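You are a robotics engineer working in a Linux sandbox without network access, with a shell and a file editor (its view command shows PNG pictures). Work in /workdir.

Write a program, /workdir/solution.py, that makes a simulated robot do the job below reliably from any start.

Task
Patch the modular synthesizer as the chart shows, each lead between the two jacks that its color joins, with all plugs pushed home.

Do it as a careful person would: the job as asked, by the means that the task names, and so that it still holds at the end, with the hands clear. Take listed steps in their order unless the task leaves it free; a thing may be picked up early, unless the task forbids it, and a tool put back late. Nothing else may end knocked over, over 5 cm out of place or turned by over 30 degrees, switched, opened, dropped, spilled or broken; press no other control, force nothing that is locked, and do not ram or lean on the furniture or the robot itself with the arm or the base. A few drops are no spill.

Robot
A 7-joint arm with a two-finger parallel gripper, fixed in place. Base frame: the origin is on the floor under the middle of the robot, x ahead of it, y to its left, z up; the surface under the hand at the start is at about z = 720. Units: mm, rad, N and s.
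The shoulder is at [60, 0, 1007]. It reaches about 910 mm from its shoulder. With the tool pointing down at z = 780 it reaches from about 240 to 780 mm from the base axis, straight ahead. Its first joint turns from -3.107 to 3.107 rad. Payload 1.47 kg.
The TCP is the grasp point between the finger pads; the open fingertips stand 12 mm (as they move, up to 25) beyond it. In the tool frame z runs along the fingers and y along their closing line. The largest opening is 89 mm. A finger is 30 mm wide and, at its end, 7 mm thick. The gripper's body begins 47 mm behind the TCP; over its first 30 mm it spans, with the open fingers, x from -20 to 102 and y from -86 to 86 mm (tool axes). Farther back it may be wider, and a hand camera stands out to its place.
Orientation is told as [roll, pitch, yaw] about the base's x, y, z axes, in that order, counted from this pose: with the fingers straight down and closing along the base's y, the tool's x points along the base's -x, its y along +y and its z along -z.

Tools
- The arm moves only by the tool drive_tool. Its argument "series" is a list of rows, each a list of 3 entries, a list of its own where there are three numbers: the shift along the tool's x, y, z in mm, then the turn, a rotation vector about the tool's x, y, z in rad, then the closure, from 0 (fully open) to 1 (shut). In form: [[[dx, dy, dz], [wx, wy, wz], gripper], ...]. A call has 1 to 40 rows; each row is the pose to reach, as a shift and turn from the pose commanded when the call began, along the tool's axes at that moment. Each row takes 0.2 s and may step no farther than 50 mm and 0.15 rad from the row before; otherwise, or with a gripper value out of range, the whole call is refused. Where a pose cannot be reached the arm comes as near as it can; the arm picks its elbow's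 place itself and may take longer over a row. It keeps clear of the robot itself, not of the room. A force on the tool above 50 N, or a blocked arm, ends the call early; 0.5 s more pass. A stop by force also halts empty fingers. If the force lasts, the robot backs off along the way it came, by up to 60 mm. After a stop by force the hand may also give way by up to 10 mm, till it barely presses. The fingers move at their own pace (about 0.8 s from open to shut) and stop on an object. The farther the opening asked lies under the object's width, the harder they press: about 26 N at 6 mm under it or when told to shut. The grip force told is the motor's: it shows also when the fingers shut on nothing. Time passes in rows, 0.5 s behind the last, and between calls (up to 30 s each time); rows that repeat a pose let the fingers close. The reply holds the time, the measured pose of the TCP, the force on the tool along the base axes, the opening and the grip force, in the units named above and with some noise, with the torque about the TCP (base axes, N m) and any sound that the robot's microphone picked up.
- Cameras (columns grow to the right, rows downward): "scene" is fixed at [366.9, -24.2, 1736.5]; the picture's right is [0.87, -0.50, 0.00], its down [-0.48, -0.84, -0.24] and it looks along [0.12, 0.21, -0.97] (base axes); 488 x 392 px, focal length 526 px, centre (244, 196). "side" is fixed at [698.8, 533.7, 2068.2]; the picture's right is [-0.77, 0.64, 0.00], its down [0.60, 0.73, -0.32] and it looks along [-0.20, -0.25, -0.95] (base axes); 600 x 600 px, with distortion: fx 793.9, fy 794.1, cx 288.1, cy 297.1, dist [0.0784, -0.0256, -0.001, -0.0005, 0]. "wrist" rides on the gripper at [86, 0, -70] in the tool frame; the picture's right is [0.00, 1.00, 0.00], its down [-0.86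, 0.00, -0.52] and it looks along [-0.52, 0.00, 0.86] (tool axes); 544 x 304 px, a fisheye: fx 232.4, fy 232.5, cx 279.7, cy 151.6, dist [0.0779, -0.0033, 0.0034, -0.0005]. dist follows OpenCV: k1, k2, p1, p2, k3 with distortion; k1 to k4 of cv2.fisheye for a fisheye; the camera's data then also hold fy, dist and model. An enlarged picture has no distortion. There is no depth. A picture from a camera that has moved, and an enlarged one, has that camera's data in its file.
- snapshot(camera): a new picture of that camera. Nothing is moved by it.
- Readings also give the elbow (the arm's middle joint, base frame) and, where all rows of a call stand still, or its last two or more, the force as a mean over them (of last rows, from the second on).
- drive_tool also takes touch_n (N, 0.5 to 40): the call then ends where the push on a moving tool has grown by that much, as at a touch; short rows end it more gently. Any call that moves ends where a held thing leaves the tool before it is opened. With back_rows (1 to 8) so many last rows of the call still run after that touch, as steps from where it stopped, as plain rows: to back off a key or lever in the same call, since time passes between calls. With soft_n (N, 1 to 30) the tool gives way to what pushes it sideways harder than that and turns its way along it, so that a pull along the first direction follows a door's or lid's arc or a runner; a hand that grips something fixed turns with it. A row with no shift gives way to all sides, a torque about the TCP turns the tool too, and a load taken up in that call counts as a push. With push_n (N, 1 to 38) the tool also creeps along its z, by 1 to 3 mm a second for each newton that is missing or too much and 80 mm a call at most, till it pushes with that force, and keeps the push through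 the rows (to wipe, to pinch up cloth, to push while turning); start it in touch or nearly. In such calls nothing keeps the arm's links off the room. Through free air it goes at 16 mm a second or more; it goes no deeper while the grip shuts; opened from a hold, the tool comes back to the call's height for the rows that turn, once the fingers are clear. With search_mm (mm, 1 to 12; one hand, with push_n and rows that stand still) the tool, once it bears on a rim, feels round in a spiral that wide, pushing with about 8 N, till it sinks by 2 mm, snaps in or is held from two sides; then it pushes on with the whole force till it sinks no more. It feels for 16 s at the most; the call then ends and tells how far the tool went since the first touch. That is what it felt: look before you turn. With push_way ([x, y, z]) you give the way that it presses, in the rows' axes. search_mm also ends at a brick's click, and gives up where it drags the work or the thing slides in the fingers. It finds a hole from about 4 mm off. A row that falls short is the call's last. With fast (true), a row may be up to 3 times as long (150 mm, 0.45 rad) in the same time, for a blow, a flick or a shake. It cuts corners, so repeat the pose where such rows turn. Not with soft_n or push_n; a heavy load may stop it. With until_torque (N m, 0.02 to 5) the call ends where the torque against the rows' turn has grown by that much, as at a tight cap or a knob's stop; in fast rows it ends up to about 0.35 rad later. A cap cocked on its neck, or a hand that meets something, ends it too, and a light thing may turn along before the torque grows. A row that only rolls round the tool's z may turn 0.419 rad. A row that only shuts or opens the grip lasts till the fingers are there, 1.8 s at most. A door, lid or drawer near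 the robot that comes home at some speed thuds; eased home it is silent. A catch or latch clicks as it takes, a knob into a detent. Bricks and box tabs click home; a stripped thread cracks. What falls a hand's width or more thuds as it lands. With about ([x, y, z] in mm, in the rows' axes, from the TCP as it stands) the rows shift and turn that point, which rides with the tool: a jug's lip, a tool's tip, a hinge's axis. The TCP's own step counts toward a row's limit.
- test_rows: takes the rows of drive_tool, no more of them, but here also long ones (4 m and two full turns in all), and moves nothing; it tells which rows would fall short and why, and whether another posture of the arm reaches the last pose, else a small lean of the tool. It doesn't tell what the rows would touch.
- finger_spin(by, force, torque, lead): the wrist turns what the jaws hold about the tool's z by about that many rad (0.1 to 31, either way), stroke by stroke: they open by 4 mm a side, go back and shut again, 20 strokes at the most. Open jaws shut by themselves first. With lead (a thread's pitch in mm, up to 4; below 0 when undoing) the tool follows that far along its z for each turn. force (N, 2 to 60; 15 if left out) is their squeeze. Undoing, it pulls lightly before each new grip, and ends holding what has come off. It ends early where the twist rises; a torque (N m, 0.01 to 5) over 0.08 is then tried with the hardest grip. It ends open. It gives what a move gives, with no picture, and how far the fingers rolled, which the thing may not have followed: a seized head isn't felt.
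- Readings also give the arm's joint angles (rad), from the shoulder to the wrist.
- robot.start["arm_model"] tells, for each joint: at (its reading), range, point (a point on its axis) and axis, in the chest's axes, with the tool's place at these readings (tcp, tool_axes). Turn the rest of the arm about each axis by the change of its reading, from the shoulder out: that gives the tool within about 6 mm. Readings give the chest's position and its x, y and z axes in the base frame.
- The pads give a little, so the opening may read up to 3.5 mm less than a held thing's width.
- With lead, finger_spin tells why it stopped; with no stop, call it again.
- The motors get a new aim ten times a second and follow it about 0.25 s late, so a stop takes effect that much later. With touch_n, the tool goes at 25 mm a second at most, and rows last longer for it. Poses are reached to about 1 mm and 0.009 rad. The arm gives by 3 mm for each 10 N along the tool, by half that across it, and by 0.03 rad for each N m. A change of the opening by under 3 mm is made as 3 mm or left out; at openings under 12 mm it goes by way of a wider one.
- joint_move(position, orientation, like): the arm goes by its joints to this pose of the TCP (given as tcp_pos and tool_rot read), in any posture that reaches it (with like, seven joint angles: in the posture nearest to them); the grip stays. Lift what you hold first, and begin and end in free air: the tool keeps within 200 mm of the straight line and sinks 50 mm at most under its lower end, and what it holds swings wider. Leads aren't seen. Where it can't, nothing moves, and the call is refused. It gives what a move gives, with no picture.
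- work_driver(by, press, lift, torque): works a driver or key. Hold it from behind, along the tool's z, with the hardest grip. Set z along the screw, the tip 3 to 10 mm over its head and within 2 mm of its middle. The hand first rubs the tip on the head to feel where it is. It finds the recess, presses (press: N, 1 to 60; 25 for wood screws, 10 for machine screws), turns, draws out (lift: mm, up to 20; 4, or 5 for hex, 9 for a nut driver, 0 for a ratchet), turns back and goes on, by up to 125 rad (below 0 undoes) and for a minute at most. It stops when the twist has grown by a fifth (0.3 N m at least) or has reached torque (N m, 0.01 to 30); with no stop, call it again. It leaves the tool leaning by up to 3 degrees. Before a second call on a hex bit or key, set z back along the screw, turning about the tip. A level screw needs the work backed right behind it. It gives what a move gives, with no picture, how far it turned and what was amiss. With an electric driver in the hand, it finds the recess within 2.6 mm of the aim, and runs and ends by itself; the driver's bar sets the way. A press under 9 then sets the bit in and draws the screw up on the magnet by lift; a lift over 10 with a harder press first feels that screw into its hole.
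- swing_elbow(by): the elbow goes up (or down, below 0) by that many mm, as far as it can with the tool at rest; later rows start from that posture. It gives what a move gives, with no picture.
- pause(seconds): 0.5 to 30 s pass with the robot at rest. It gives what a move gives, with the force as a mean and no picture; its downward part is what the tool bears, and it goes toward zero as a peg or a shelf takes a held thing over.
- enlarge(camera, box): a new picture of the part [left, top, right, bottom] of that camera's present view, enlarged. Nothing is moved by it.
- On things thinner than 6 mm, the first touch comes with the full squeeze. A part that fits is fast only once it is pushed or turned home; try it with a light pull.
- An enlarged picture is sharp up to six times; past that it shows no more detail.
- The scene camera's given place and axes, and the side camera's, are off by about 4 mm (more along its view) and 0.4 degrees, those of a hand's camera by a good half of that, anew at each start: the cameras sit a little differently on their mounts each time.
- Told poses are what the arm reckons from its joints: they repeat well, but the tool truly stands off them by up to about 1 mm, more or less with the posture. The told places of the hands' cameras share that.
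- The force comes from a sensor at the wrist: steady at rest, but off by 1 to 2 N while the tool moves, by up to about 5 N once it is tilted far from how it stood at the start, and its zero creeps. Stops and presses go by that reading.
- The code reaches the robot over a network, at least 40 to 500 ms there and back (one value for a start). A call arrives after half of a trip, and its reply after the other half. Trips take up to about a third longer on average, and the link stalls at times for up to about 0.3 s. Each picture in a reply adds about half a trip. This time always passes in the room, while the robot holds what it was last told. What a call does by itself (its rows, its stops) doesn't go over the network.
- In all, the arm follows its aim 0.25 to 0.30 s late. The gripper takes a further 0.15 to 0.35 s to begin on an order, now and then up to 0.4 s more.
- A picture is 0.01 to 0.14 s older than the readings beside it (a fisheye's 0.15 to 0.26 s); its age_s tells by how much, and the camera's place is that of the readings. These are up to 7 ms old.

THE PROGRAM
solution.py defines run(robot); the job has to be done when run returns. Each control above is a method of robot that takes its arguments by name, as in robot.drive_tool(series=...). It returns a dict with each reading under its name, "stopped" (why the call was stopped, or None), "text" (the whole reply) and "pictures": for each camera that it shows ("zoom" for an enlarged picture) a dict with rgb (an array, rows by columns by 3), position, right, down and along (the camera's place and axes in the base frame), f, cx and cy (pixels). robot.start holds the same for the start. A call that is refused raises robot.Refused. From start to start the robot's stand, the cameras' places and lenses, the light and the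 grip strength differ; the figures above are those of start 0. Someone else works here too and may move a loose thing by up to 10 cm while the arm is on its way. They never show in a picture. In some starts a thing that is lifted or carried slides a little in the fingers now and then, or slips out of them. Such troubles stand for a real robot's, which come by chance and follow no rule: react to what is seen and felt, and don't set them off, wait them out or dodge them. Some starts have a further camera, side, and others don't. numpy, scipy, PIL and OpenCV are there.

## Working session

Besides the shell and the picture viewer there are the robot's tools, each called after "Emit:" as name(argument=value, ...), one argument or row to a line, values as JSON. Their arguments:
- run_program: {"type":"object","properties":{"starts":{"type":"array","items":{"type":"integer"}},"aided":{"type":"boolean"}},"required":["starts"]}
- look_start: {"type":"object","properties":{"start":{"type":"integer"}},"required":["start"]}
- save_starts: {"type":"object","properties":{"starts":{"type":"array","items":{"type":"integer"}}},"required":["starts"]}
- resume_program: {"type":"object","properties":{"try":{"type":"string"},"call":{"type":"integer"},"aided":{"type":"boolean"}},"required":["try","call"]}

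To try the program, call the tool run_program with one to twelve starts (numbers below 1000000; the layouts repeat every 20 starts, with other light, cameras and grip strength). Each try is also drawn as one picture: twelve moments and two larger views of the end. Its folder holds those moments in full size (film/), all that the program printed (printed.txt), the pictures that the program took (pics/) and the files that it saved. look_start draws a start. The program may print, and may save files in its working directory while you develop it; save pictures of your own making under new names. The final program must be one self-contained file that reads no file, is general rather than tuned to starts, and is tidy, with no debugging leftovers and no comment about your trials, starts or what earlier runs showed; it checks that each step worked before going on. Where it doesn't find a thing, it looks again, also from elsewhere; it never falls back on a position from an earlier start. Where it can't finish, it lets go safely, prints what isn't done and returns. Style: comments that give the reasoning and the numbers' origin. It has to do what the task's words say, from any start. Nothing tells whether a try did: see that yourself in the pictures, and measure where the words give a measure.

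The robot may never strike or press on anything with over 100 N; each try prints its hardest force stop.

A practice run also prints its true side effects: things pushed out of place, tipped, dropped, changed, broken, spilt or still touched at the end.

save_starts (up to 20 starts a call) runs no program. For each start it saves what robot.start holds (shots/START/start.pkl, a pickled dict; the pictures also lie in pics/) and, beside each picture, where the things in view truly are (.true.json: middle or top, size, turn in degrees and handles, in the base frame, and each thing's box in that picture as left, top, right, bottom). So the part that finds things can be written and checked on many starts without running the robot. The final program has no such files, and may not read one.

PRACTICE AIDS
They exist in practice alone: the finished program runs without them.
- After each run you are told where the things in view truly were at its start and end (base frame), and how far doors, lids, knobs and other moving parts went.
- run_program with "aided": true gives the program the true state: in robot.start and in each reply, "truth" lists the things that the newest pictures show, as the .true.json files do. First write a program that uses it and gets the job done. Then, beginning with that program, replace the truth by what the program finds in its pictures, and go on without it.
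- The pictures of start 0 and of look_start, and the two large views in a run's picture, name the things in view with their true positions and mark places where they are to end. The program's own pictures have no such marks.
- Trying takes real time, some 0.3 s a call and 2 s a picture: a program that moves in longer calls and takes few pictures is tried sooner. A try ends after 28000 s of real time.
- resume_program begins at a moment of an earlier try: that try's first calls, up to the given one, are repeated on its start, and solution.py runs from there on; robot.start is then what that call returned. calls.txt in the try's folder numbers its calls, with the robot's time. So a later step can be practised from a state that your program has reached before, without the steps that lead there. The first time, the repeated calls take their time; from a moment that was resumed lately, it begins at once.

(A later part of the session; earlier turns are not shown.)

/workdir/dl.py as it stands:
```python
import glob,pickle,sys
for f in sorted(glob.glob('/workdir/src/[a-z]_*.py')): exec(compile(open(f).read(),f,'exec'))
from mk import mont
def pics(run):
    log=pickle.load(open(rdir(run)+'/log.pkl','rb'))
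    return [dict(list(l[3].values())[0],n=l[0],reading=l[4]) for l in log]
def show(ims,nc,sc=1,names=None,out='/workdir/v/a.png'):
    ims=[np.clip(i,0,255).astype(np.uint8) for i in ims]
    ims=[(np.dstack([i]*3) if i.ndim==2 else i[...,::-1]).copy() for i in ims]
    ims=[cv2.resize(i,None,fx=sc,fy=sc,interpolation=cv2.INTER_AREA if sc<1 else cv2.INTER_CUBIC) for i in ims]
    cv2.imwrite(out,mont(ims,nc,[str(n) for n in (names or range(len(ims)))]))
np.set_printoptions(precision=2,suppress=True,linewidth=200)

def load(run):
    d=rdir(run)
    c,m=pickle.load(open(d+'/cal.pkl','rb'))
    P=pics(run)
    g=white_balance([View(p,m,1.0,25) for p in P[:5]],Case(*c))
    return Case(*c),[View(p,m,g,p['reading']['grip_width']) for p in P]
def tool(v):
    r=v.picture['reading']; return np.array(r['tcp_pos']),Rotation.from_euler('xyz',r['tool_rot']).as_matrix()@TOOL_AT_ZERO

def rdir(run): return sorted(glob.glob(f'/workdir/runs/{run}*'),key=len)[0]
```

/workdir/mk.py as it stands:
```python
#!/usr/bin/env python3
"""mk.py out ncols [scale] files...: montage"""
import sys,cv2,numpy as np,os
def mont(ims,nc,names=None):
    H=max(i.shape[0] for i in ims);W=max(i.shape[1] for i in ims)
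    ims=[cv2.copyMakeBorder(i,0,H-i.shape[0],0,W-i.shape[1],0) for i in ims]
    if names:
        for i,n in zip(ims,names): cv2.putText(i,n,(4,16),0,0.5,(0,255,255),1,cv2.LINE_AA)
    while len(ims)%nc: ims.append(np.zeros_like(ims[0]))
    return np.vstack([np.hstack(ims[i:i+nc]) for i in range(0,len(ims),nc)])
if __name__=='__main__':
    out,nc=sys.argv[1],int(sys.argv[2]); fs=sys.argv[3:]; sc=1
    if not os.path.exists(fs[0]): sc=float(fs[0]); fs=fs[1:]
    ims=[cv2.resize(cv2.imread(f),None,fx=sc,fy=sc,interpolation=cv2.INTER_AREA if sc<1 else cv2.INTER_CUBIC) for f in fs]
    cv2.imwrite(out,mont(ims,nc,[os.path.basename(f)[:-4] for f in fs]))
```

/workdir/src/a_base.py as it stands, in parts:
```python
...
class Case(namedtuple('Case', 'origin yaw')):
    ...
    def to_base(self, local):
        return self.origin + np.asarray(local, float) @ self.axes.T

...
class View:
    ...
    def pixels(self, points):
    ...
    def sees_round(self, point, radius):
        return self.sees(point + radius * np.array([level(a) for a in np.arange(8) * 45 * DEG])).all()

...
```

Emit:
run_program(
  starts=[44,45,46,47,48,49,50,51,52,53,54,55],
  aided=true,
)

```text
start 44: the program ran to its end; ended at 2414 s after 1453 calls; force stops 0; side effects: none; picture: runs/051_start44/film.png
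truly, at the start (base frame, mm): red patch lead middle [338.0, 522.0, 732.0]; red patch plug middle [225.0, 441.0, 737.0], turned -45.0 degrees; red patch plug middle [257.0, 409.0, 737.0], turned -45.0 degrees; yellow patch lead middle [805.0, 55.0, 732.0]; yellow patch plug middle [692.0, -26.0, 737.0], turned -45.0 degrees; yellow patch plug middle [724.0, -58.0, 737.0], turned -45.0 degrees; green patch lead middle [406.0, 455.0, 732.0]; green patch plug middle [292.0, 374.0, 737.0], turned -45.0 degrees; green patch plug middle [324.0, 342.0, 737.0], turned -45.0 degrees; blue patch lead middle [737.0, 122.0, 732.0]; blue patch plug middle [625.0, 41.0, 737.0], turned -45.0 degrees; blue patch plug middle [656.0, 10.0, 737.0], turned -45.0 degrees; white patch lead middle [486.0, 156.0, 732.0]; white patch plug middle [373.0, 237.0, 737.0], turned -145.0 degrees; white patch plug middle [405.0, 269.0, 737.0], turned 62.0 degrees; modular synthesizer case middle [559.0, 276.0, 759.0], turned -45.0 degrees
truly, at the end (base frame, mm): red patch lead middle [521.0, 405.0, 791.0]; red patch plug middle [485.0, 366.0, 786.0], turned -116.0 degrees; red patch plug middle [527.0, 325.0, 786.0], turned -80.0 degrees; yellow patch lead middle [537.0, 366.0, 810.0]; yellow patch plug middle [568.0, 284.0, 786.0], turned -48.0 degrees; yellow patch plug middle [452.0, 333.0, 786.0], turned 21.0 degrees; green patch lead middle [591.0, 360.0, 801.0]; green patch plug middle [465.0, 392.0, 794.0], turned -134.0 degrees; green patch plug middle [609.0, 243.0, 786.0], turned -86.0 degrees; blue patch lead middle [623.0, 200.0, 834.0]; blue patch plug middle [534.0, 250.0, 786.0], turned -41.0 degrees; blue patch plug middle [615.0, 168.0, 786.0], turned 1.0 degrees; white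 patch lead middle [587.0, 283.0, 825.0]; white patch plug middle [650.0, 202.0, 786.0], turned 164.0 degrees; white patch plug middle [575.0, 209.0, 786.0], turned 95.0 degrees; modular synthesizer case middle [559.0, 276.0, 759.0], turned -45.0 degrees

start 45: the program ran to its end; ended at 1941 s after 1056 calls; force stops 0; side effects: none; picture: runs/051_start45/film.png
truly, at the start (base frame, mm): red patch lead middle [303.0, 628.0, 732.0]; red patch plug middle [190.0, 547.0, 737.0], turned -45.0 degrees; red patch plug middle [222.0, 515.0, 737.0], turned -45.0 degrees; yellow patch lead middle [770.0, 161.0, 732.0]; yellow patch plug middle [657.0, 80.0, 737.0], turned -45.0 degrees; yellow patch plug middle [688.0, 48.0, 737.0], turned -45.0 degrees; green patch lead middle [370.0, 561.0, 732.0]; green patch plug middle [257.0, 480.0, 737.0], turned -45.0 degrees; green patch plug middle [289.0, 448.0, 737.0], turned -45.0 degrees; blue patch lead middle [702.0, 228.0, 732.0]; blue patch plug middle [589.0, 147.0, 737.0], turned -45.0 degrees; blue patch plug middle [621.0, 116.0, 737.0], turned -45.0 degrees; white patch lead middle [451.0, 262.0, 732.0]; white patch plug middle [338.0, 343.0, 737.0], turned -145.0 degrees; white patch plug middle [370.0, 375.0, 737.0], turned 62.0 degrees; modular synthesizer case middle [523.0, 382.0, 759.0], turned -45.0 degrees
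truly, at the end (base frame, mm): red patch lead middle [470.0, 519.0, 797.0]; red patch plug middle [450.0, 473.0, 786.0], turned -120.0 degrees; red patch plug middle [491.0, 432.0, 786.0], turned -69.0 degrees; yellow patch lead middle [499.0, 478.0, 820.0]; yellow patch plug middle [532.0, 391.0, 786.0], turned -36.0 degrees; yellow patch plug middle [416.0, 439.0, 786.0], turned 19.0 degrees; green patch lead middle [572.0, 320.0, 794.0]; green patch plug middle [573.0, 350.0, 786.0], turned -26.0 degrees; green patch plug middle [563.0, 391.0, 787.0], turned 109.0 degrees; blue patch lead middle [598.0, 353.0, 830.0]; blue patch plug middle [498.0, 357.0, 786.0], turned -34.0 degrees; blue patch plug middle [580.0, 274.0, 786.0], turned 1.0 degrees; white patch lead middle [563.0, 387.0, 823.0]; white patch plug middle [614.0, 308.0, 786.0], turned -143.0 degrees; white patch plug middle [539.0, 316.0, 786.0], turned 93.0 degrees; modular synthesizer case middle [524.0, 382.0, 759.0], turned -45.0 degrees

start 46: the program ran to its end; ended at 1315 s after 598 calls; force stops 0; side effects: none; picture: runs/051_start46/film.png
truly, at the start (base frame, mm): red patch lead middle [268.0, 522.0, 732.0]; red patch plug middle [155.0, 441.0, 737.0], turned -45.0 degrees; red patch plug middle [186.0, 409.0, 737.0], turned -45.0 degrees; yellow patch lead middle [734.0, 55.0, 732.0]; yellow patch plug middle [621.0, -26.0, 737.0], turned -45.0 degrees; yellow patch plug middle [653.0, -58.0, 737.0], turned -45.0 degrees; green patch lead middle [335.0, 455.0, 732.0]; green patch plug middle [222.0, 374.0, 737.0], turned -45.0 degrees; green patch plug middle [254.0, 342.0, 737.0], turned -45.0 degrees; blue patch lead middle [667.0, 122.0, 732.0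]; blue patch plug middle [554.0, 41.0, 737.0], turned -45.0 degrees; blue patch plug middle [586.0, 10.0, 737.0], turned -45.0 degrees; white patch lead middle [415.0, 156.0, 732.0]; white patch plug middle [302.0, 237.0, 737.0], turned -145.0 degrees; white patch plug middle [334.0, 269.0, 737.0], turned 62.0 degrees; modular synthesizer case middle [488.0, 276.0, 759.0], turned -45.0 degrees
truly, at the end (base frame, mm): red patch lead middle [442.0, 414.0, 797.0]; red patch plug middle [415.0, 367.0, 786.0], turned -121.0 degrees; red patch plug middle [456.0, 326.0, 786.0], turned -75.0 degrees; yellow patch lead middle [451.0, 374.0, 819.0]; yellow patch plug middle [381.0, 333.0, 786.0], turned -55.0 degrees; yellow patch plug middle [497.0, 285.0, 786.0], turned -16.0 degrees; green patch lead middle [493.0, 348.0, 824.0]; green patch plug middle [422.0, 292.0, 786.0], turned -41.0 degrees; green patch plug middle [538.0, 244.0, 786.0], turned -68.0 degrees; blue patch lead middle [562.0, 241.0, 825.0]; blue patch plug middle [463.0, 251.0, 787.0], turned -52.0 degrees; blue patch plug middle [545.0, 168.0, 786.0], turned 1.0 degrees; white patch lead middle [531.0, 287.0, 833.0]; white patch plug middle [579.0, 203.0, 786.0], turned -179.0 degrees; white patch plug middle [504.0, 210.0, 786.0], turned 105.0 degrees; modular synthesizer case middle [488.0, 276.0, 759.0], turned -45.0 degrees

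start 47: the program ran to its end; ended at 1362 s after 570 calls; force stops 0; side effects: none; picture: runs/051_start47/film.png
truly, at the start (base frame, mm): red patch lead middle [197.0, 663.0, 732.0]; red patch plug middle [84.0, 582.0, 737.0], turned -45.0 degrees; red patch plug middle [116.0, 550.0, 737.0], turned -45.0 degrees; yellow patch lead middle [664.0, 197.0, 732.0]; yellow patch plug middle [551.0, 116.0, 737.0], turned -45.0 degrees; yellow patch plug middle [582.0, 84.0, 737.0], turned -45.0 degrees; green patch lead middle [264.0, 596.0, 732.0]; green patch plug middle [151.0, 515.0, 737.0], turned -45.0 degrees; green patch plug middle [183.0, 483.0, 737.0], turned -45.0 degrees; blue patch lead middle [596.0, 264.0, 732.0]; blue patch plug middle [483.0, 183.0, 737.0], turned -45.0 degrees; blue patch plug middle [515.0, 151.0, 737.0], turned -45.0 degrees; white patch lead middle [344.0, 298.0, 732.0]; white patch plug middle [232.0, 379.0, 737.0], turned -145.0 degrees; white patch plug middle [263.0, 410.0, 737.0], turned 62.0 degrees; modular synthesizer case middle [417.0, 417.0, 759.0], turned -45.0 degrees
truly, at the end (base frame, mm): red patch lead middle [348.0, 550.0, 794.0]; red patch plug middle [344.0, 508.0, 786.0], turned -110.0 degrees; red patch plug middle [385.0, 467.0, 786.0], turned -64.0 degrees; yellow patch lead middle [395.0, 509.0, 809.0]; yellow patch plug middle [426.0, 426.0, 786.0], turned -15.0 degrees; yellow patch plug middle [310.0, 474.0, 786.0], turned 29.0 degrees; green patch lead middle [411.0, 488.0, 816.0]; green patch plug middle [351.0, 433.0, 786.0], turned -32.0 degrees; green patch plug middle [467.0, 385.0, 786.0], turned -59.0 degrees; blue patch lead middle [493.0, 386.0, 825.0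]; blue patch plug middle [392.0, 392.0, 786.0], turned -16.0 degrees; blue patch plug middle [474.0, 310.0, 786.0], turned 11.0 degrees; white patch lead middle [448.0, 425.0, 827.0]; white patch plug middle [508.0, 344.0, 786.0], turned 174.0 degrees; white patch plug middle [433.0, 351.0, 786.0], turned 94.0 degrees; modular synthesizer case middle [418.0, 418.0, 759.0], turned -45.0 degrees

start 48: the program ran to its end; ended at 1276 s after 569 calls; force stops 0; side effects: none; picture: runs/051_start48/film.png
truly, at the start (base frame, mm): red patch lead middle [303.0, 699.0, 732.0]; red patch plug middle [190.0, 618.0, 737.0], turned -45.0 degrees; red patch plug middle [222.0, 586.0, 737.0], turned -45.0 degrees; yellow patch lead middle [770.0, 232.0, 732.0]; yellow patch plug middle [657.0, 151.0, 737.0], turned -45.0 degrees; yellow patch plug middle [688.0, 119.0, 737.0], turned -45.0 degrees; green patch lead middle [370.0, 632.0, 732.0]; green patch plug middle [257.0, 551.0, 737.0], turned -45.0 degrees; green patch plug middle [289.0, 519.0, 737.0], turned -45.0 degrees; blue patch lead middle [702.0, 299.0, 732.0]; blue patch plug middle [589.0, 218.0, 737.0], turned -45.0 degrees; blue patch plug middle [621.0, 186.0, 737.0], turned -45.0 degrees; white patch lead middle [451.0, 333.0, 732.0]; white patch plug middle [338.0, 414.0, 737.0], turned -145.0 degrees; white patch plug middle [370.0, 446.0, 737.0], turned 62.0 degrees; modular synthesizer case middle [523.0, 452.0, 759.0], turned -45.0 degrees
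truly, at the end (base frame, mm): red patch lead middle [484.0, 584.0, 795.0]; red patch plug middle [450.0, 543.0, 786.0], turned -122.0 degrees; red patch plug middle [491.0, 502.0, 786.0], turned -50.0 degrees; yellow patch lead middle [492.0, 551.0, 826.0]; yellow patch plug middle [532.0, 461.0, 786.0], turned -10.0 degrees; yellow patch plug middle [416.0, 509.0, 786.0], turned 26.0 degrees; green patch lead middle [527.0, 527.0, 827.0]; green patch plug middle [458.0, 468.0, 786.0], turned -32.0 degrees; green patch plug middle [573.0, 420.0, 786.0], turned -74.0 degrees; blue patch lead middle [587.0, 376.0, 834.0]; blue patch plug middle [499.0, 427.0, 786.0], turned -42.0 degrees; blue patch plug middle [580.0, 345.0, 786.0], turned 1.0 degrees; white patch lead middle [546.0, 457.0, 834.0]; white patch plug middle [614.0, 379.0, 786.0], turned -149.0 degrees; white patch plug middle [540.0, 386.0, 786.0], turned 112.0 degrees; modular synthesizer case middle [524.0, 453.0, 759.0], turned -45.0 degrees

start 49: the program ran to its end; ended at 1235 s after 566 calls; force stops 0; side effects: none; picture: runs/051_start49/film.png
truly, at the start (base frame, mm): red patch lead middle [232.0, 557.0, 732.0]; red patch plug middle [119.0, 476.0, 737.0], turned -45.0 degrees; red patch plug middle [151.0, 444.0, 737.0], turned -45.0 degrees; yellow patch lead middle [699.0, 91.0, 732.0]; yellow patch plug middle [586.0, 9.0, 737.0], turned -45.0 degrees; yellow patch plug middle [618.0, -22.0, 737.0], turned -45.0 degrees; green patch lead middle [300.0, 490.0, 732.0]; green patch plug middle [186.0, 409.0, 737.0], turned -45.0 degrees; green patch plug middle [218.0, 377.0, 737.0], turned -45.0 degrees; blue patch lead middle [631.0, 158.0, 732.0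]; blue patch plug middle [519.0, 77.0, 737.0], turned -45.0 degrees; blue patch plug middle [550.0, 45.0, 737.0], turned -45.0 degrees; white patch lead middle [380.0, 191.0, 732.0]; white patch plug middle [267.0, 273.0, 737.0], turned -145.0 degrees; white patch plug middle [299.0, 304.0, 737.0], turned 62.0 degrees; modular synthesizer case middle [453.0, 311.0, 759.0], turned -45.0 degrees
truly, at the end (base frame, mm): red patch lead middle [413.0, 443.0, 794.0]; red patch plug middle [380.0, 402.0, 786.0], turned -123.0 degrees; red patch plug middle [421.0, 361.0, 786.0], turned -74.0 degrees; yellow patch lead middle [434.0, 403.0, 812.0]; yellow patch plug middle [462.0, 320.0, 786.0], turned -19.0 degrees; yellow patch plug middle [346.0, 368.0, 786.0], turned 20.0 degrees; green patch lead middle [453.0, 384.0, 816.0]; green patch plug middle [387.0, 327.0, 786.0], turned -41.0 degrees; green patch plug middle [503.0, 279.0, 786.0], turned -82.0 degrees; blue patch lead middle [529.0, 278.0, 823.0]; blue patch plug middle [428.0, 286.0, 786.0], turned -25.0 degrees; blue patch plug middle [509.0, 204.0, 786.0], turned 1.0 degrees; white patch lead middle [490.0, 321.0, 827.0]; white patch plug middle [544.0, 238.0, 786.0], turned 164.0 degrees; white patch plug middle [469.0, 245.0, 786.0], turned 94.0 degrees; modular synthesizer case middle [453.0, 311.0, 759.0], turned -45.0 degrees

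start 50: the program ran to its end; ended at 1283 s after 568 calls; force stops 0; side effects: none; picture: runs/051_start50/film.png
truly, at the start (base frame, mm): red patch lead middle [338.0, 522.0, 732.0]; red patch plug middle [225.0, 441.0, 737.0], turned -45.0 degrees; red patch plug middle [257.0, 409.0, 737.0], turned -45.0 degrees; yellow patch lead middle [805.0, 55.0, 732.0]; yellow patch plug middle [692.0, -26.0, 737.0], turned -45.0 degrees; yellow patch plug middle [724.0, -58.0, 737.0], turned -45.0 degrees; green patch lead middle [406.0, 455.0, 732.0]; green patch plug middle [292.0, 374.0, 737.0], turned -45.0 degrees; green patch plug middle [324.0, 342.0, 737.0], turned -45.0 degrees; blue patch lead middle [737.0, 122.0, 732.0]; blue patch plug middle [625.0, 41.0, 737.0], turned -45.0 degrees; blue patch plug middle [656.0, 10.0, 737.0], turned -45.0 degrees; white patch lead middle [486.0, 156.0, 732.0]; white patch plug middle [373.0, 237.0, 737.0], turned -145.0 degrees; white patch plug middle [405.0, 269.0, 737.0], turned 62.0 degrees
truly, at the end (base frame, mm): red patch lead middle [523.0, 405.0, 797.0]; red patch plug middle [486.0, 366.0, 786.0], turned -132.0 degrees; red patch plug middle [527.0, 325.0, 786.0], turned -79.0 degrees; yellow patch lead middle [540.0, 369.0, 816.0]; yellow patch plug middle [568.0, 284.0, 786.0], turned -30.0 degrees; yellow patch plug middle [452.0, 333.0, 786.0], turned 19.0 degrees; green patch lead middle [563.0, 350.0, 818.0]; green patch plug middle [493.0, 291.0, 786.0], turned -50.0 degrees; green patch plug middle [609.0, 243.0, 786.0], turned -84.0 degrees; blue patch lead middle [639.0, 208.0, 830.0]; blue patch plug middle [534.0, 250.0, 786.0], turned -43.0 degrees; blue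 patch plug middle [615.0, 168.0, 786.0], turned 1.0 degrees; white patch lead middle [590.0, 285.0, 829.0]; white patch plug middle [650.0, 202.0, 786.0], turned 164.0 degrees; white patch plug middle [575.0, 209.0, 786.0], turned 93.0 degrees; modular synthesizer case middle [559.0, 276.0, 759.0], turned -45.0 degrees

start 51: the program ran to its end; ended at 1332 s after 585 calls; force stops 0; side effects: none; picture: runs/051_start51/film.png
truly, at the start (base frame, mm): red patch lead middle [303.0, 628.0, 732.0]; red patch plug middle [190.0, 547.0, 737.0], turned -45.0 degrees; red patch plug middle [222.0, 515.0, 737.0], turned -45.0 degrees; yellow patch lead middle [770.0, 161.0, 732.0]; yellow patch plug middle [657.0, 80.0, 737.0], turned -45.0 degrees; yellow patch plug middle [688.0, 48.0, 737.0], turned -45.0 degrees; green patch lead middle [370.0, 561.0, 732.0]; green patch plug middle [257.0, 480.0, 737.0], turned -45.0 degrees; green patch plug middle [289.0, 448.0, 737.0], turned -45.0 degrees; blue patch lead middle [702.0, 228.0, 732.0]; blue patch plug middle [589.0, 147.0, 737.0], turned -45.0 degrees; blue patch plug middle [621.0, 116.0, 737.0], turned -45.0 degrees; white patch lead middle [451.0, 262.0, 732.0]; white patch plug middle [338.0, 343.0, 737.0], turned -145.0 degrees; white patch plug middle [370.0, 375.0, 737.0], turned 62.0 degrees
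truly, at the end (base frame, mm): red patch lead middle [473.0, 519.0, 795.0]; red patch plug middle [450.0, 473.0, 786.0], turned -120.0 degrees; red patch plug middle [491.0, 432.0, 786.0], turned -75.0 degrees; yellow patch lead middle [502.0, 476.0, 813.0]; yellow patch plug middle [532.0, 391.0, 786.0], turned -19.0 degrees; yellow patch plug middle [416.0, 439.0, 786.0], turned 17.0 degrees; green patch lead middle [520.0, 455.0, 818.0]; green patch plug middle [457.0, 398.0, 786.0], turned -41.0 degrees; green patch plug middle [573.0, 350.0, 786.0], turned -69.0 degrees; blue patch lead middle [592.0, 295.0, 815.0]; blue patch plug middle [498.0, 357.0, 786.0], turned -25.0 degrees; blue patch plug middle [580.0, 275.0, 786.0], turned -71.0 degrees; white patch lead middle [552.0, 389.0, 828.0]; white patch plug middle [614.0, 309.0, 786.0], turned -177.0 degrees; white patch plug middle [539.0, 316.0, 786.0], turned 111.0 degrees; modular synthesizer case middle [524.0, 382.0, 759.0], turned -45.0 degrees

start 52: the program ran to its end; ended at 1400 s after 567 calls; force stops 0; side effects: none; picture: runs/051_start52/film.png
truly, at the start (base frame, mm): red patch lead middle [303.0, 699.0, 732.0]; red patch plug middle [190.0, 618.0, 737.0], turned -45.0 degrees; red patch plug middle [222.0, 586.0, 737.0], turned -45.0 degrees; yellow patch lead middle [770.0, 232.0, 732.0]; yellow patch plug middle [657.0, 151.0, 737.0], turned -45.0 degrees; yellow patch plug middle [688.0, 119.0, 737.0], turned -45.0 degrees; green patch lead middle [370.0, 632.0, 732.0]; green patch plug middle [257.0, 551.0, 737.0], turned -45.0 degrees; green patch plug middle [289.0, 519.0, 737.0], turned -45.0 degrees; blue patch lead middle [702.0, 299.0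, 732.0]; blue patch plug middle [589.0, 218.0, 737.0], turned -45.0 degrees; blue patch plug middle [621.0, 186.0, 737.0], turned -45.0 degrees; white patch lead middle [451.0, 333.0, 732.0]; white patch plug middle [338.0, 414.0, 737.0], turned -145.0 degrees; white patch plug middle [370.0, 446.0, 737.0], turned 62.0 degrees
truly, at the end (base frame, mm): red patch lead middle [484.0, 584.0, 795.0]; red patch plug middle [450.0, 543.0, 786.0], turned -122.0 degrees; red patch plug middle [491.0, 502.0, 786.0], turned -49.0 degrees; yellow patch lead middle [497.0, 546.0, 815.0]; yellow patch plug middle [532.0, 461.0, 786.0], turned -12.0 degrees; yellow patch plug middle [417.0, 509.0, 786.0], turned 25.0 degrees; green patch lead middle [529.0, 525.0, 821.0]; green patch plug middle [457.0, 468.0, 786.0], turned -48.0 degrees; green patch plug middle [573.0, 420.0, 786.0], turned -76.0 degrees; blue patch lead middle [600.0, 420.0, 823.0]; blue patch plug middle [499.0, 427.0, 786.0], turned -15.0 degrees; blue patch plug middle [580.0, 345.0, 786.0], turned -16.0 degrees; white patch lead middle [545.0, 458.0, 831.0]; white patch plug middle [614.0, 379.0, 786.0], turned 173.0 degrees; white patch plug middle [539.0, 386.0, 786.0], turned 94.0 degrees; modular synthesizer case middle [524.0, 453.0, 759.0], turned -45.0 degrees

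start 53: the program ran to its end; ended at 2078 s after 1112 calls; force stops 0; side effects: none; picture: runs/051_start53/film.png
truly, at the start (base frame, mm): red patch lead middle [232.0, 557.0, 732.0]; red patch plug middle [119.0, 476.0, 737.0], turned -45.0 degrees; red patch plug middle [151.0, 444.0, 737.0], turned -45.0 degrees; yellow patch lead middle [699.0, 91.0, 732.0]; yellow patch plug middle [586.0, 9.0, 737.0], turned -45.0 degrees; yellow patch plug middle [618.0, -22.0, 737.0], turned -45.0 degrees; green patch lead middle [300.0, 490.0, 732.0]; green patch plug middle [186.0, 409.0, 737.0], turned -45.0 degrees; green patch plug middle [218.0, 377.0, 737.0], turned -45.0 degrees; blue patch lead middle [631.0, 158.0, 732.0]; blue patch plug middle [519.0, 77.0, 737.0], turned -45.0 degrees; blue patch plug middle [550.0, 45.0, 737.0], turned -45.0 degrees; white patch lead middle [380.0, 191.0, 732.0]; white patch plug middle [267.0, 273.0, 737.0], turned -145.0 degrees; white patch plug middle [299.0, 304.0, 737.0], turned 62.0 degrees
truly, at the end (base frame, mm): red patch lead middle [439.0, 425.0, 781.0]; red patch plug middle [316.0, 430.0, 749.0], turned 105.0 degrees; red patch plug middle [420.0, 361.0, 786.0], turned -78.0 degrees; yellow patch lead middle [434.0, 403.0, 808.0]; yellow patch plug middle [461.0, 320.0, 786.0], turned -24.0 degrees; yellow patch plug middle [346.0, 368.0, 786.0], turned 21.0 degrees; green patch lead middle [462.0, 383.0, 813.0]; green patch plug middle [387.0, 327.0, 786.0], turned -59.0 degrees; green patch plug middle [502.0, 279.0, 786.0], turned -84.0 degrees; blue patch lead middle [530.0, 276.0, 824.0]; blue patch plug middle [428.0, 286.0, 786.0], turned -42.0 degrees; blue patch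 plug middle [509.0, 204.0, 786.0], turned 2.0 degrees; white patch lead middle [490.0, 320.0, 828.0]; white patch plug middle [543.0, 238.0, 786.0], turned -178.0 degrees; white patch plug middle [469.0, 245.0, 786.0], turned 112.0 degrees; modular synthesizer case middle [453.0, 311.0, 759.0], turned -45.0 degrees

start 54: the program ran to its end; ended at 1248 s after 591 calls; force stops 0; side effects: none; picture: runs/051_start54/film.png
truly, at the start (base frame, mm): red patch lead middle [338.0, 522.0, 732.0]; red patch plug middle [225.0, 441.0, 737.0], turned -45.0 degrees; red patch plug middle [257.0, 409.0, 737.0], turned -45.0 degrees; yellow patch lead middle [805.0, 55.0, 732.0]; yellow patch plug middle [692.0, -26.0, 737.0], turned -45.0 degrees; yellow patch plug middle [724.0, -58.0, 737.0], turned -45.0 degrees; green patch lead middle [406.0, 455.0, 732.0]; green patch plug middle [292.0, 374.0, 737.0], turned -45.0 degrees; green patch plug middle [324.0, 342.0, 737.0], turned -45.0 degrees; blue patch lead middle [737.0, 122.0, 732.0]; blue patch plug middle [625.0, 41.0, 737.0], turned -45.0 degrees; blue patch plug middle [656.0, 10.0, 737.0], turned -45.0 degrees; white patch lead middle [486.0, 156.0, 732.0]; white patch plug middle [373.0, 237.0, 737.0], turned -145.0 degrees; white patch plug middle [405.0, 269.0, 737.0], turned 62.0 degrees; modular synthesizer case middle [559.0, 276.0, 759.0], turned -45.0 degrees
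truly, at the end (base frame, mm): red patch lead middle [523.0, 405.0, 795.0]; red patch plug middle [486.0, 366.0, 786.0], turned -114.0 degrees; red patch plug middle [527.0, 325.0, 786.0], turned -83.0 degrees; yellow patch lead middle [538.0, 368.0, 812.0]; yellow patch plug middle [568.0, 284.0, 786.0], turned -29.0 degrees; yellow patch plug middle [452.0, 332.0, 786.0], turned 20.0 degrees; green patch lead middle [571.0, 349.0, 814.0]; green patch plug middle [493.0, 291.0, 786.0], turned -51.0 degrees; green patch plug middle [609.0, 243.0, 786.0], turned -87.0 degrees; blue patch lead middle [635.0, 241.0, 824.0]; blue patch plug middle [534.0, 250.0, 786.0], turned -35.0 degrees; blue patch plug middle [615.0, 168.0, 786.0], turned 1.0 degrees; white patch lead middle [629.0, 279.0, 815.0]; white patch plug middle [650.0, 202.0, 786.0], turned 69.0 degrees; white patch plug middle [575.0, 209.0, 786.0], turned 110.0 degrees; modular synthesizer case middle [559.0, 276.0, 759.0], turned -45.0 degrees

start 55: the program ran to its end; ended at 1611 s after 821 calls; force stops 0; side effects: none; picture: runs/051_start55/film.png
truly, at the start (base frame, mm): red patch lead middle [303.0, 628.0, 732.0]; red patch plug middle [190.0, 547.0, 737.0], turned -45.0 degrees; red patch plug middle [222.0, 515.0, 737.0], turned -45.0 degrees; yellow patch lead middle [770.0, 161.0, 732.0]; yellow patch plug middle [657.0, 80.0, 737.0], turned -45.0 degrees; yellow patch plug middle [688.0, 48.0, 737.0], turned -45.0 degrees; green patch lead middle [370.0, 561.0, 732.0]; green patch plug middle [257.0, 480.0, 737.0], turned -45.0 degrees; green patch plug middle [289.0, 448.0, 737.0], turned -45.0 degrees; blue patch lead middle [702.0, 228.0, 732.0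]; blue patch plug middle [589.0, 147.0, 737.0], turned -45.0 degrees; blue patch plug middle [621.0, 116.0, 737.0], turned -45.0 degrees; white patch lead middle [451.0, 262.0, 732.0]; white patch plug middle [338.0, 343.0, 737.0], turned -145.0 degrees; white patch plug middle [370.0, 375.0, 737.0], turned 62.0 degrees; modular synthesizer case middle [523.0, 382.0, 759.0], turned -45.0 degrees
truly, at the end (base frame, mm): red patch lead middle [475.0, 521.0, 798.0]; red patch plug middle [450.0, 473.0, 786.0], turned -120.0 degrees; red patch plug middle [491.0, 432.0, 786.0], turned -74.0 degrees; yellow patch lead middle [504.0, 476.0, 819.0]; yellow patch plug middle [532.0, 391.0, 786.0], turned -39.0 degrees; yellow patch plug middle [416.0, 439.0, 786.0], turned 19.0 degrees; green patch lead middle [517.0, 455.0, 823.0]; green patch plug middle [457.0, 398.0, 786.0], turned -40.0 degrees; green patch plug middle [573.0, 350.0, 786.0], turned -67.0 degrees; blue patch lead middle [652.0, 265.0, 758.0]; blue patch plug middle [530.0, 223.0, 752.0], turned -13.0 degrees; blue patch plug middle [625.0, 113.0, 737.0], turned -17.0 degrees; white patch lead middle [558.0, 391.0, 833.0]; white patch plug middle [614.0, 308.0, 786.0], turned 163.0 degrees; white patch plug middle [539.0, 316.0, 786.0], turned 96.0 degrees; modular synthesizer case middle [524.0, 382.0, 759.0], turned -45.0 degrees
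```

```bash
cd /workdir; cp final_050.py solution.py; for s in $(seq 44 55); do echo "== $s"; grep -E '^(VARIANT|DROPPED|Trying|Not|All|Giving|The |Traceback|\w*Error)' runs/051_start$s*/out.txt | cut -c1-150 | uniq -c; done
```

```text
== 44
      1 VARIANT ('green', 1, 'b', 0.8)
      1 DROPPED at [-130.  -13.  200.] 0.0
      1 Trying again: a move was stopped: the held thing left the tool.
      3 Trying again: no loose green plug is in sight.
      1 Trying again: the green plug is no longer where it lay.
      5 Trying again: no loose green plug is in sight.
      1 Trying again: the green plug is no longer where it lay.
      1 Trying again: no loose green plug is in sight.
      1 Not done: the green plug for jack (1, 0).
== 45
      1 VARIANT ('green', 0, 'c', 1.0)
      1 DROPPED at [55.  8. 73.] 0.0
      1 Trying again: a move was stopped: the held thing left the tool.
     11 Trying again: the green plug lies too near the case.
      1 Not done: the green plug for jack (1, 0).
== 46
      1 VARIANT ('yellow', 0, 'b', 0.7)
      1 DROPPED at [114. -35. 135.] 0.0
      1 Trying again: a move was stopped: the held thing left the tool.
      1 All ten plugs are home.
== 47
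      1 VARIANT ('yellow', 1, 'a', 0.6)
      1 DROPPED at [262. -83.  61.] 0.0
      1 Trying again: a move was stopped: the held thing left the tool.
      1 All ten plugs are home.
== 48
      1 VARIANT ('white', 1, 'a', 0.7)
      1 DROPPED at [-131. -119.   61.] 0.0
      1 Trying again: a move was stopped: the held thing left the tool.
      1 All ten plugs are home.
== 49
      1 VARIANT ('red', 0, 'a', 0.3)
      1 DROPPED at [-309. -122.   50.] 0.0
      1 Trying again: a move was stopped: the held thing left the tool.
      1 All ten plugs are home.
== 50
      1 VARIANT ('white', 0, 'a', 0.2)
      1 DROPPED at [-108. -114.   44.] 0.0
      1 Trying again: a move was stopped: the held thing left the tool.
      1 All ten plugs are home.
== 51
      1 VARIANT ('blue', 1, 'c', 1.0)
      1 DROPPED at [116. -41.  72.] 14.0
      1 Trying again: a move was stopped: the held thing left the tool.
      1 All ten plugs are home.
== 52
      1 VARIANT ('blue', 1, 'a', 0.15)
      1 DROPPED at [ 261. -124.    8.] 0.0
      1 Trying again: a move was stopped: the held thing left the tool.
      1 All ten plugs are home.
== 53
      1 VARIANT ('red', 1, 'b', 0.5)
      1 DROPPED at [-172.  -13.  168.] 0.0
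      1 Trying again: a move was stopped: the held thing left the tool.
      3 Trying again: the red plug lies too near the case.
      2 Trying again: the red plug is no longer where it lay.
      6 Trying again: the red plug lies too near the case.
      1 Not done: the red plug for jack (0, 1).
== 54
      1 VARIANT ('white', 1, 'b', 0.4)
      1 DROPPED at [-116.   52.  169.] 0.0
      1 Trying again: a move was stopped: the held thing left the tool.
      1 All ten plugs are home.
== 55
      1 VARIANT ('blue', 0, 'b', 0.5)
      1 DROPPED at [145. -54. 135.] 0.0
      1 Trying again: a move was stopped: the held thing left the tool.
     11 Trying again: the blue plug is no longer where it lay.
      1 Not done: the blue plug for jack (2, 0), the blue plug for jack (4, 0).
```

```bash
cd /workdir; cmp solution.py final_050.py && echo same; cat pv2.py; for s in 44 45 53 55; do echo "== $s"; grep -A400 '^DROPPED' runs/051_start$s/out.txt | grep -E '^(loose|close|Trying|=====)' | uniq | cut -c1-170 | head -14; done
```

```text
same
# pv2.py run starts 'label#n,...' size cols
import sys
exec(open('/workdir/dl.py').read())
run=sys.argv[1]; starts=sys.argv[2].split(','); keys=sys.argv[3].split(','); size=int(sys.argv[4]); nc=int(sys.argv[5])
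ims=[];nm=[]
for s in starts:
    P=pics(f'{run}_start{s}'); L=[p['reading']['label'] for p in P]
    for k in keys:
        lab,n=k.split('#'); nxt=None
        if '>' in n: n,nxt=n.split('>')
        idx=[i for i,l in enumerate(L) if l==lab]
        try:
            i=idx[int(n)]
            if nxt: i=next(j for j in range(i+1,len(L)) if L[j]==nxt)
            im=P[i]['rgb']
        except (IndexError,StopIteration): im=np.zeros((9,9,3),np.uint8); i=-1
        h,w=im.shape[:2]
        if w>h*1.2: im=im[:,(w-h)//2:(w+h)//2]
        if L[i]=='overview': im=im[int(h*.03):int(h*.63),int(h*.1):int(h*.9)]
        ims.append(cv2.resize(im,(size,size),interpolation=cv2.INTER_AREA)); nm.append(f"{s} {i} {L[i]}")
show(ims,nc,names=nm)
== 44
Trying again: a move was stopped: the held thing left the tool.
loose b(256,-109,-43;-89) b(211,-109,-43;-90) w(-94,-113,-44;-180) w(-94,-158,-44;-180)
loose b(256,-109,-43;-89) b(211,-109,-43;-90) w(-92,-113,-43;-180) w(-94,-158,-44;-180)
loose b(257,-110,-48;-90) b(211,-111,-50;-90) w(-92,-113,-43;-180) w(-94,-158,-44;-180)
loose b(257,-110,-48;-90) b(211,-111,-50;-90)
loose b(208,-107,-34;-83) b(257,-110,-48;-90)
loose b(254,-109,-47;-89) b(208,-107,-34;-83)
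loose b(254,-109,-47;-89) b(208,-107,-34;-83) w(-94,-113,-43;180) w(-94,-158,-44;180)
loose b(211,-108,-44;-90) b(254,-109,-47;-89) w(-94,-113,-43;180) w(-94,-158,-44;180)
loose b(211,-108,-44;-90) b(254,-109,-47;-89) w(-94,-114,-42;180) w(-94,-158,-41;-180)
loose b(211,-108,-44;-90) b(254,-109,-47;-89) w(-93,-113,-44;-180) w(-94,-158,-41;-180)
loose b(256,-110,-48;-90) b(210,-110,-48;-90) w(-93,-113,-44;-180) w(-94,-158,-41;-180)
loose b(256,-110,-48;-90) b(210,-110,-48;-90) w(-93,-150,-21;-177)
loose b(254,-109,-45;-89) b(210,-110,-48;-90) w(-93,-150,-21;-177)
== 45
Trying again: a move was stopped: the held thing left the tool.
loose g(-246,-120,-43;-141) b(257,-108,-42;-90) b(212,-108,-42;-91) w(-93,-114,-43;-180) w(-93,-159,-43;-179)
loose g(-246,-122,-50;-139) b(257,-108,-42;-90) b(212,-108,-42;-91) w(-93,-114,-43;-180) w(-93,-159,-43;-179)
loose g(-246,-119,-49;-138) b(257,-108,-42;-90) b(212,-108,-42;-91) w(-93,-115,-43;180) w(-92,-159,-45;179)
loose g(-244,-121,-45;-141) b(257,-108,-42;-90) b(212,-108,-42;-91) w(-93,-115,-43;180) w(-92,-159,-45;179)
===== green (3, 1)
close [-245.7 -119.4  -43.9] -140.3 -3.2
loose b(257,-107,-42;-90) b(212,-107,-42;-91) w(-95,-112,-50;-180) w(-96,-158,-50;180)
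loose b(211,-109,-50;-90) b(257,-109,-47;-90) w(-95,-112,-50;-180) w(-96,-158,-50;180)
loose g(23,46,4;-111) b(211,-109,-50;-90) b(257,-109,-47;-90) w(-96,-158,-50;180)
===== green (1, 0)
close [22.8 46.7  6. ] -110.1 -1.5
Trying again: the green plug lies too near the case.
loose b(211,-109,-50;-90) b(257,-109,-47;-90) w(-94,-114,-46;-180) w(-97,-159,-52;180)
== 53
Trying again: a move was stopped: the held thing left the tool.
loose y(307,-107,-46;-90) y(353,-107,-47;-89) g(-255,-109,-44;-90) g(-210,-109,-44;-90) b(256,-107,-47;-90) b(211,-108,-48;-90) w(-94,-113,-44;-180) w(-95,-158,-49;-180)
loose r(-183,-2,-35;-98) y(307,-107,-46;-90) y(353,-107,-47;-89) g(-209,-111,-49;-91) g(-256,-110,-47;-90) b(256,-107,-47;-90) b(211,-108,-48;-90) w(-94,-113,-44;-180) w(
===== red (0, 1)
close [-185.9   -1.9  -28.3] -95.5 -17.8
Trying again: the red plug lies too near the case.
loose y(308,-107,-46;-90) y(353,-107,-47;-89) g(-209,-110,-49;-91) g(-255,-110,-47;-90) b(257,-108,-47;-90) b(211,-108,-48;-90) w(-93,-113,-42;-180) w(-93,-158,-43;-180)
loose r(-184,-2,-35;-98) y(308,-107,-46;-90) y(353,-107,-47;-89) g(-210,-110,-48;-90) g(-256,-110,-47;-90) b(257,-108,-47;-90) b(211,-108,-48;-90) w(-93,-113,-42;-180) w(
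===== red (0, 1)
close [-185.7   -2.   -28.3] -95.6 -17.4
Trying again: the red plug lies too near the case.
loose y(352,-107,-42;-90) y(307,-107,-43;-90) g(-210,-110,-48;-90) g(-256,-110,-47;-90) b(256,-107,-44;-90) b(211,-107,-44;-90) w(-93,-113,-42;-180) w(-93,-158,-43;-180)
===== yellow (2, 1)
close [ 307.6 -106.9  -43.5] -89.9 -1.6
== 55
Trying again: a move was stopped: the held thing left the tool.
loose b(105,-101,-41;-63) b(256,-110,-44;-61)
===== blue (2, 0)
Trying again: the blue plug is no longer where it lay.
loose b(105,-102,-42;-63) b(256,-110,-44;-61)
===== blue (2, 0)
Trying again: the blue plug is no longer where it lay.
loose b(105,-101,-40;-64) b(256,-109,-45;-62)
===== blue (2, 0)
Trying again: the blue plug is no longer where it lay.
loose b(106,-102,-41;-63) b(257,-110,-44;-62)
===== blue (2, 0)
Trying again: the blue plug is no longer where it lay.
loose b(105,-101,-41;-62) b(256,-109,-45;-62)
```

```bash
cd /workdir; cat > t13.py <<'EOF'
exec(open('/workdir/dl.py').read())
import re
ims=[];nm=[]
for s,loc in ((44,(-148,16,14)),(45,(23,46,7)),(53,(-185,-2,-30)),(55,(105,-101,-41))):
    case,V=load(f'051_start{s}')
    n0=None
    L=open(f'runs/051_start{s}/out.txt').read().splitlines()
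    i=next(i for i,l in enumerate(L) if l.startswith('DROPPED')); n0=int(re.search(r'#(\d+)',L[i-1]).group(1))
    pt=case.to_base(loc)
    c=[(v.focal[0]/np.linalg.norm(v.position-pt),k) for k,v in enumerate(V) if n0<v.picture['n']<n0+260 and v.sees_round(pt,30)]
    c.sort(reverse=True)
    for _,k in (c[0],c[len(c)//3],c[2*len(c)//3]):
        v=V[k]; u=v.pixels(pt); h=int(v.focal[0]*75/np.linalg.norm(v.position-pt))
        im=cv2.getRectSubPix(v.rgb,(2*h,2*h),tuple(map(float,u)))
        ims.append(cv2.resize(im,(330,330),interpolation=cv2.INTER_CUBIC)); nm.append(f"{s} {k} {v.picture['reading']['label']}")
o=[ims[3*(i%4)+i//4] for i in range(12)]; n=[nm[3*(i%4)+i//4] for i in range(12)]
show(o,4,names=n)
EOF
python3 t13.py
```

```text
(no output)
```

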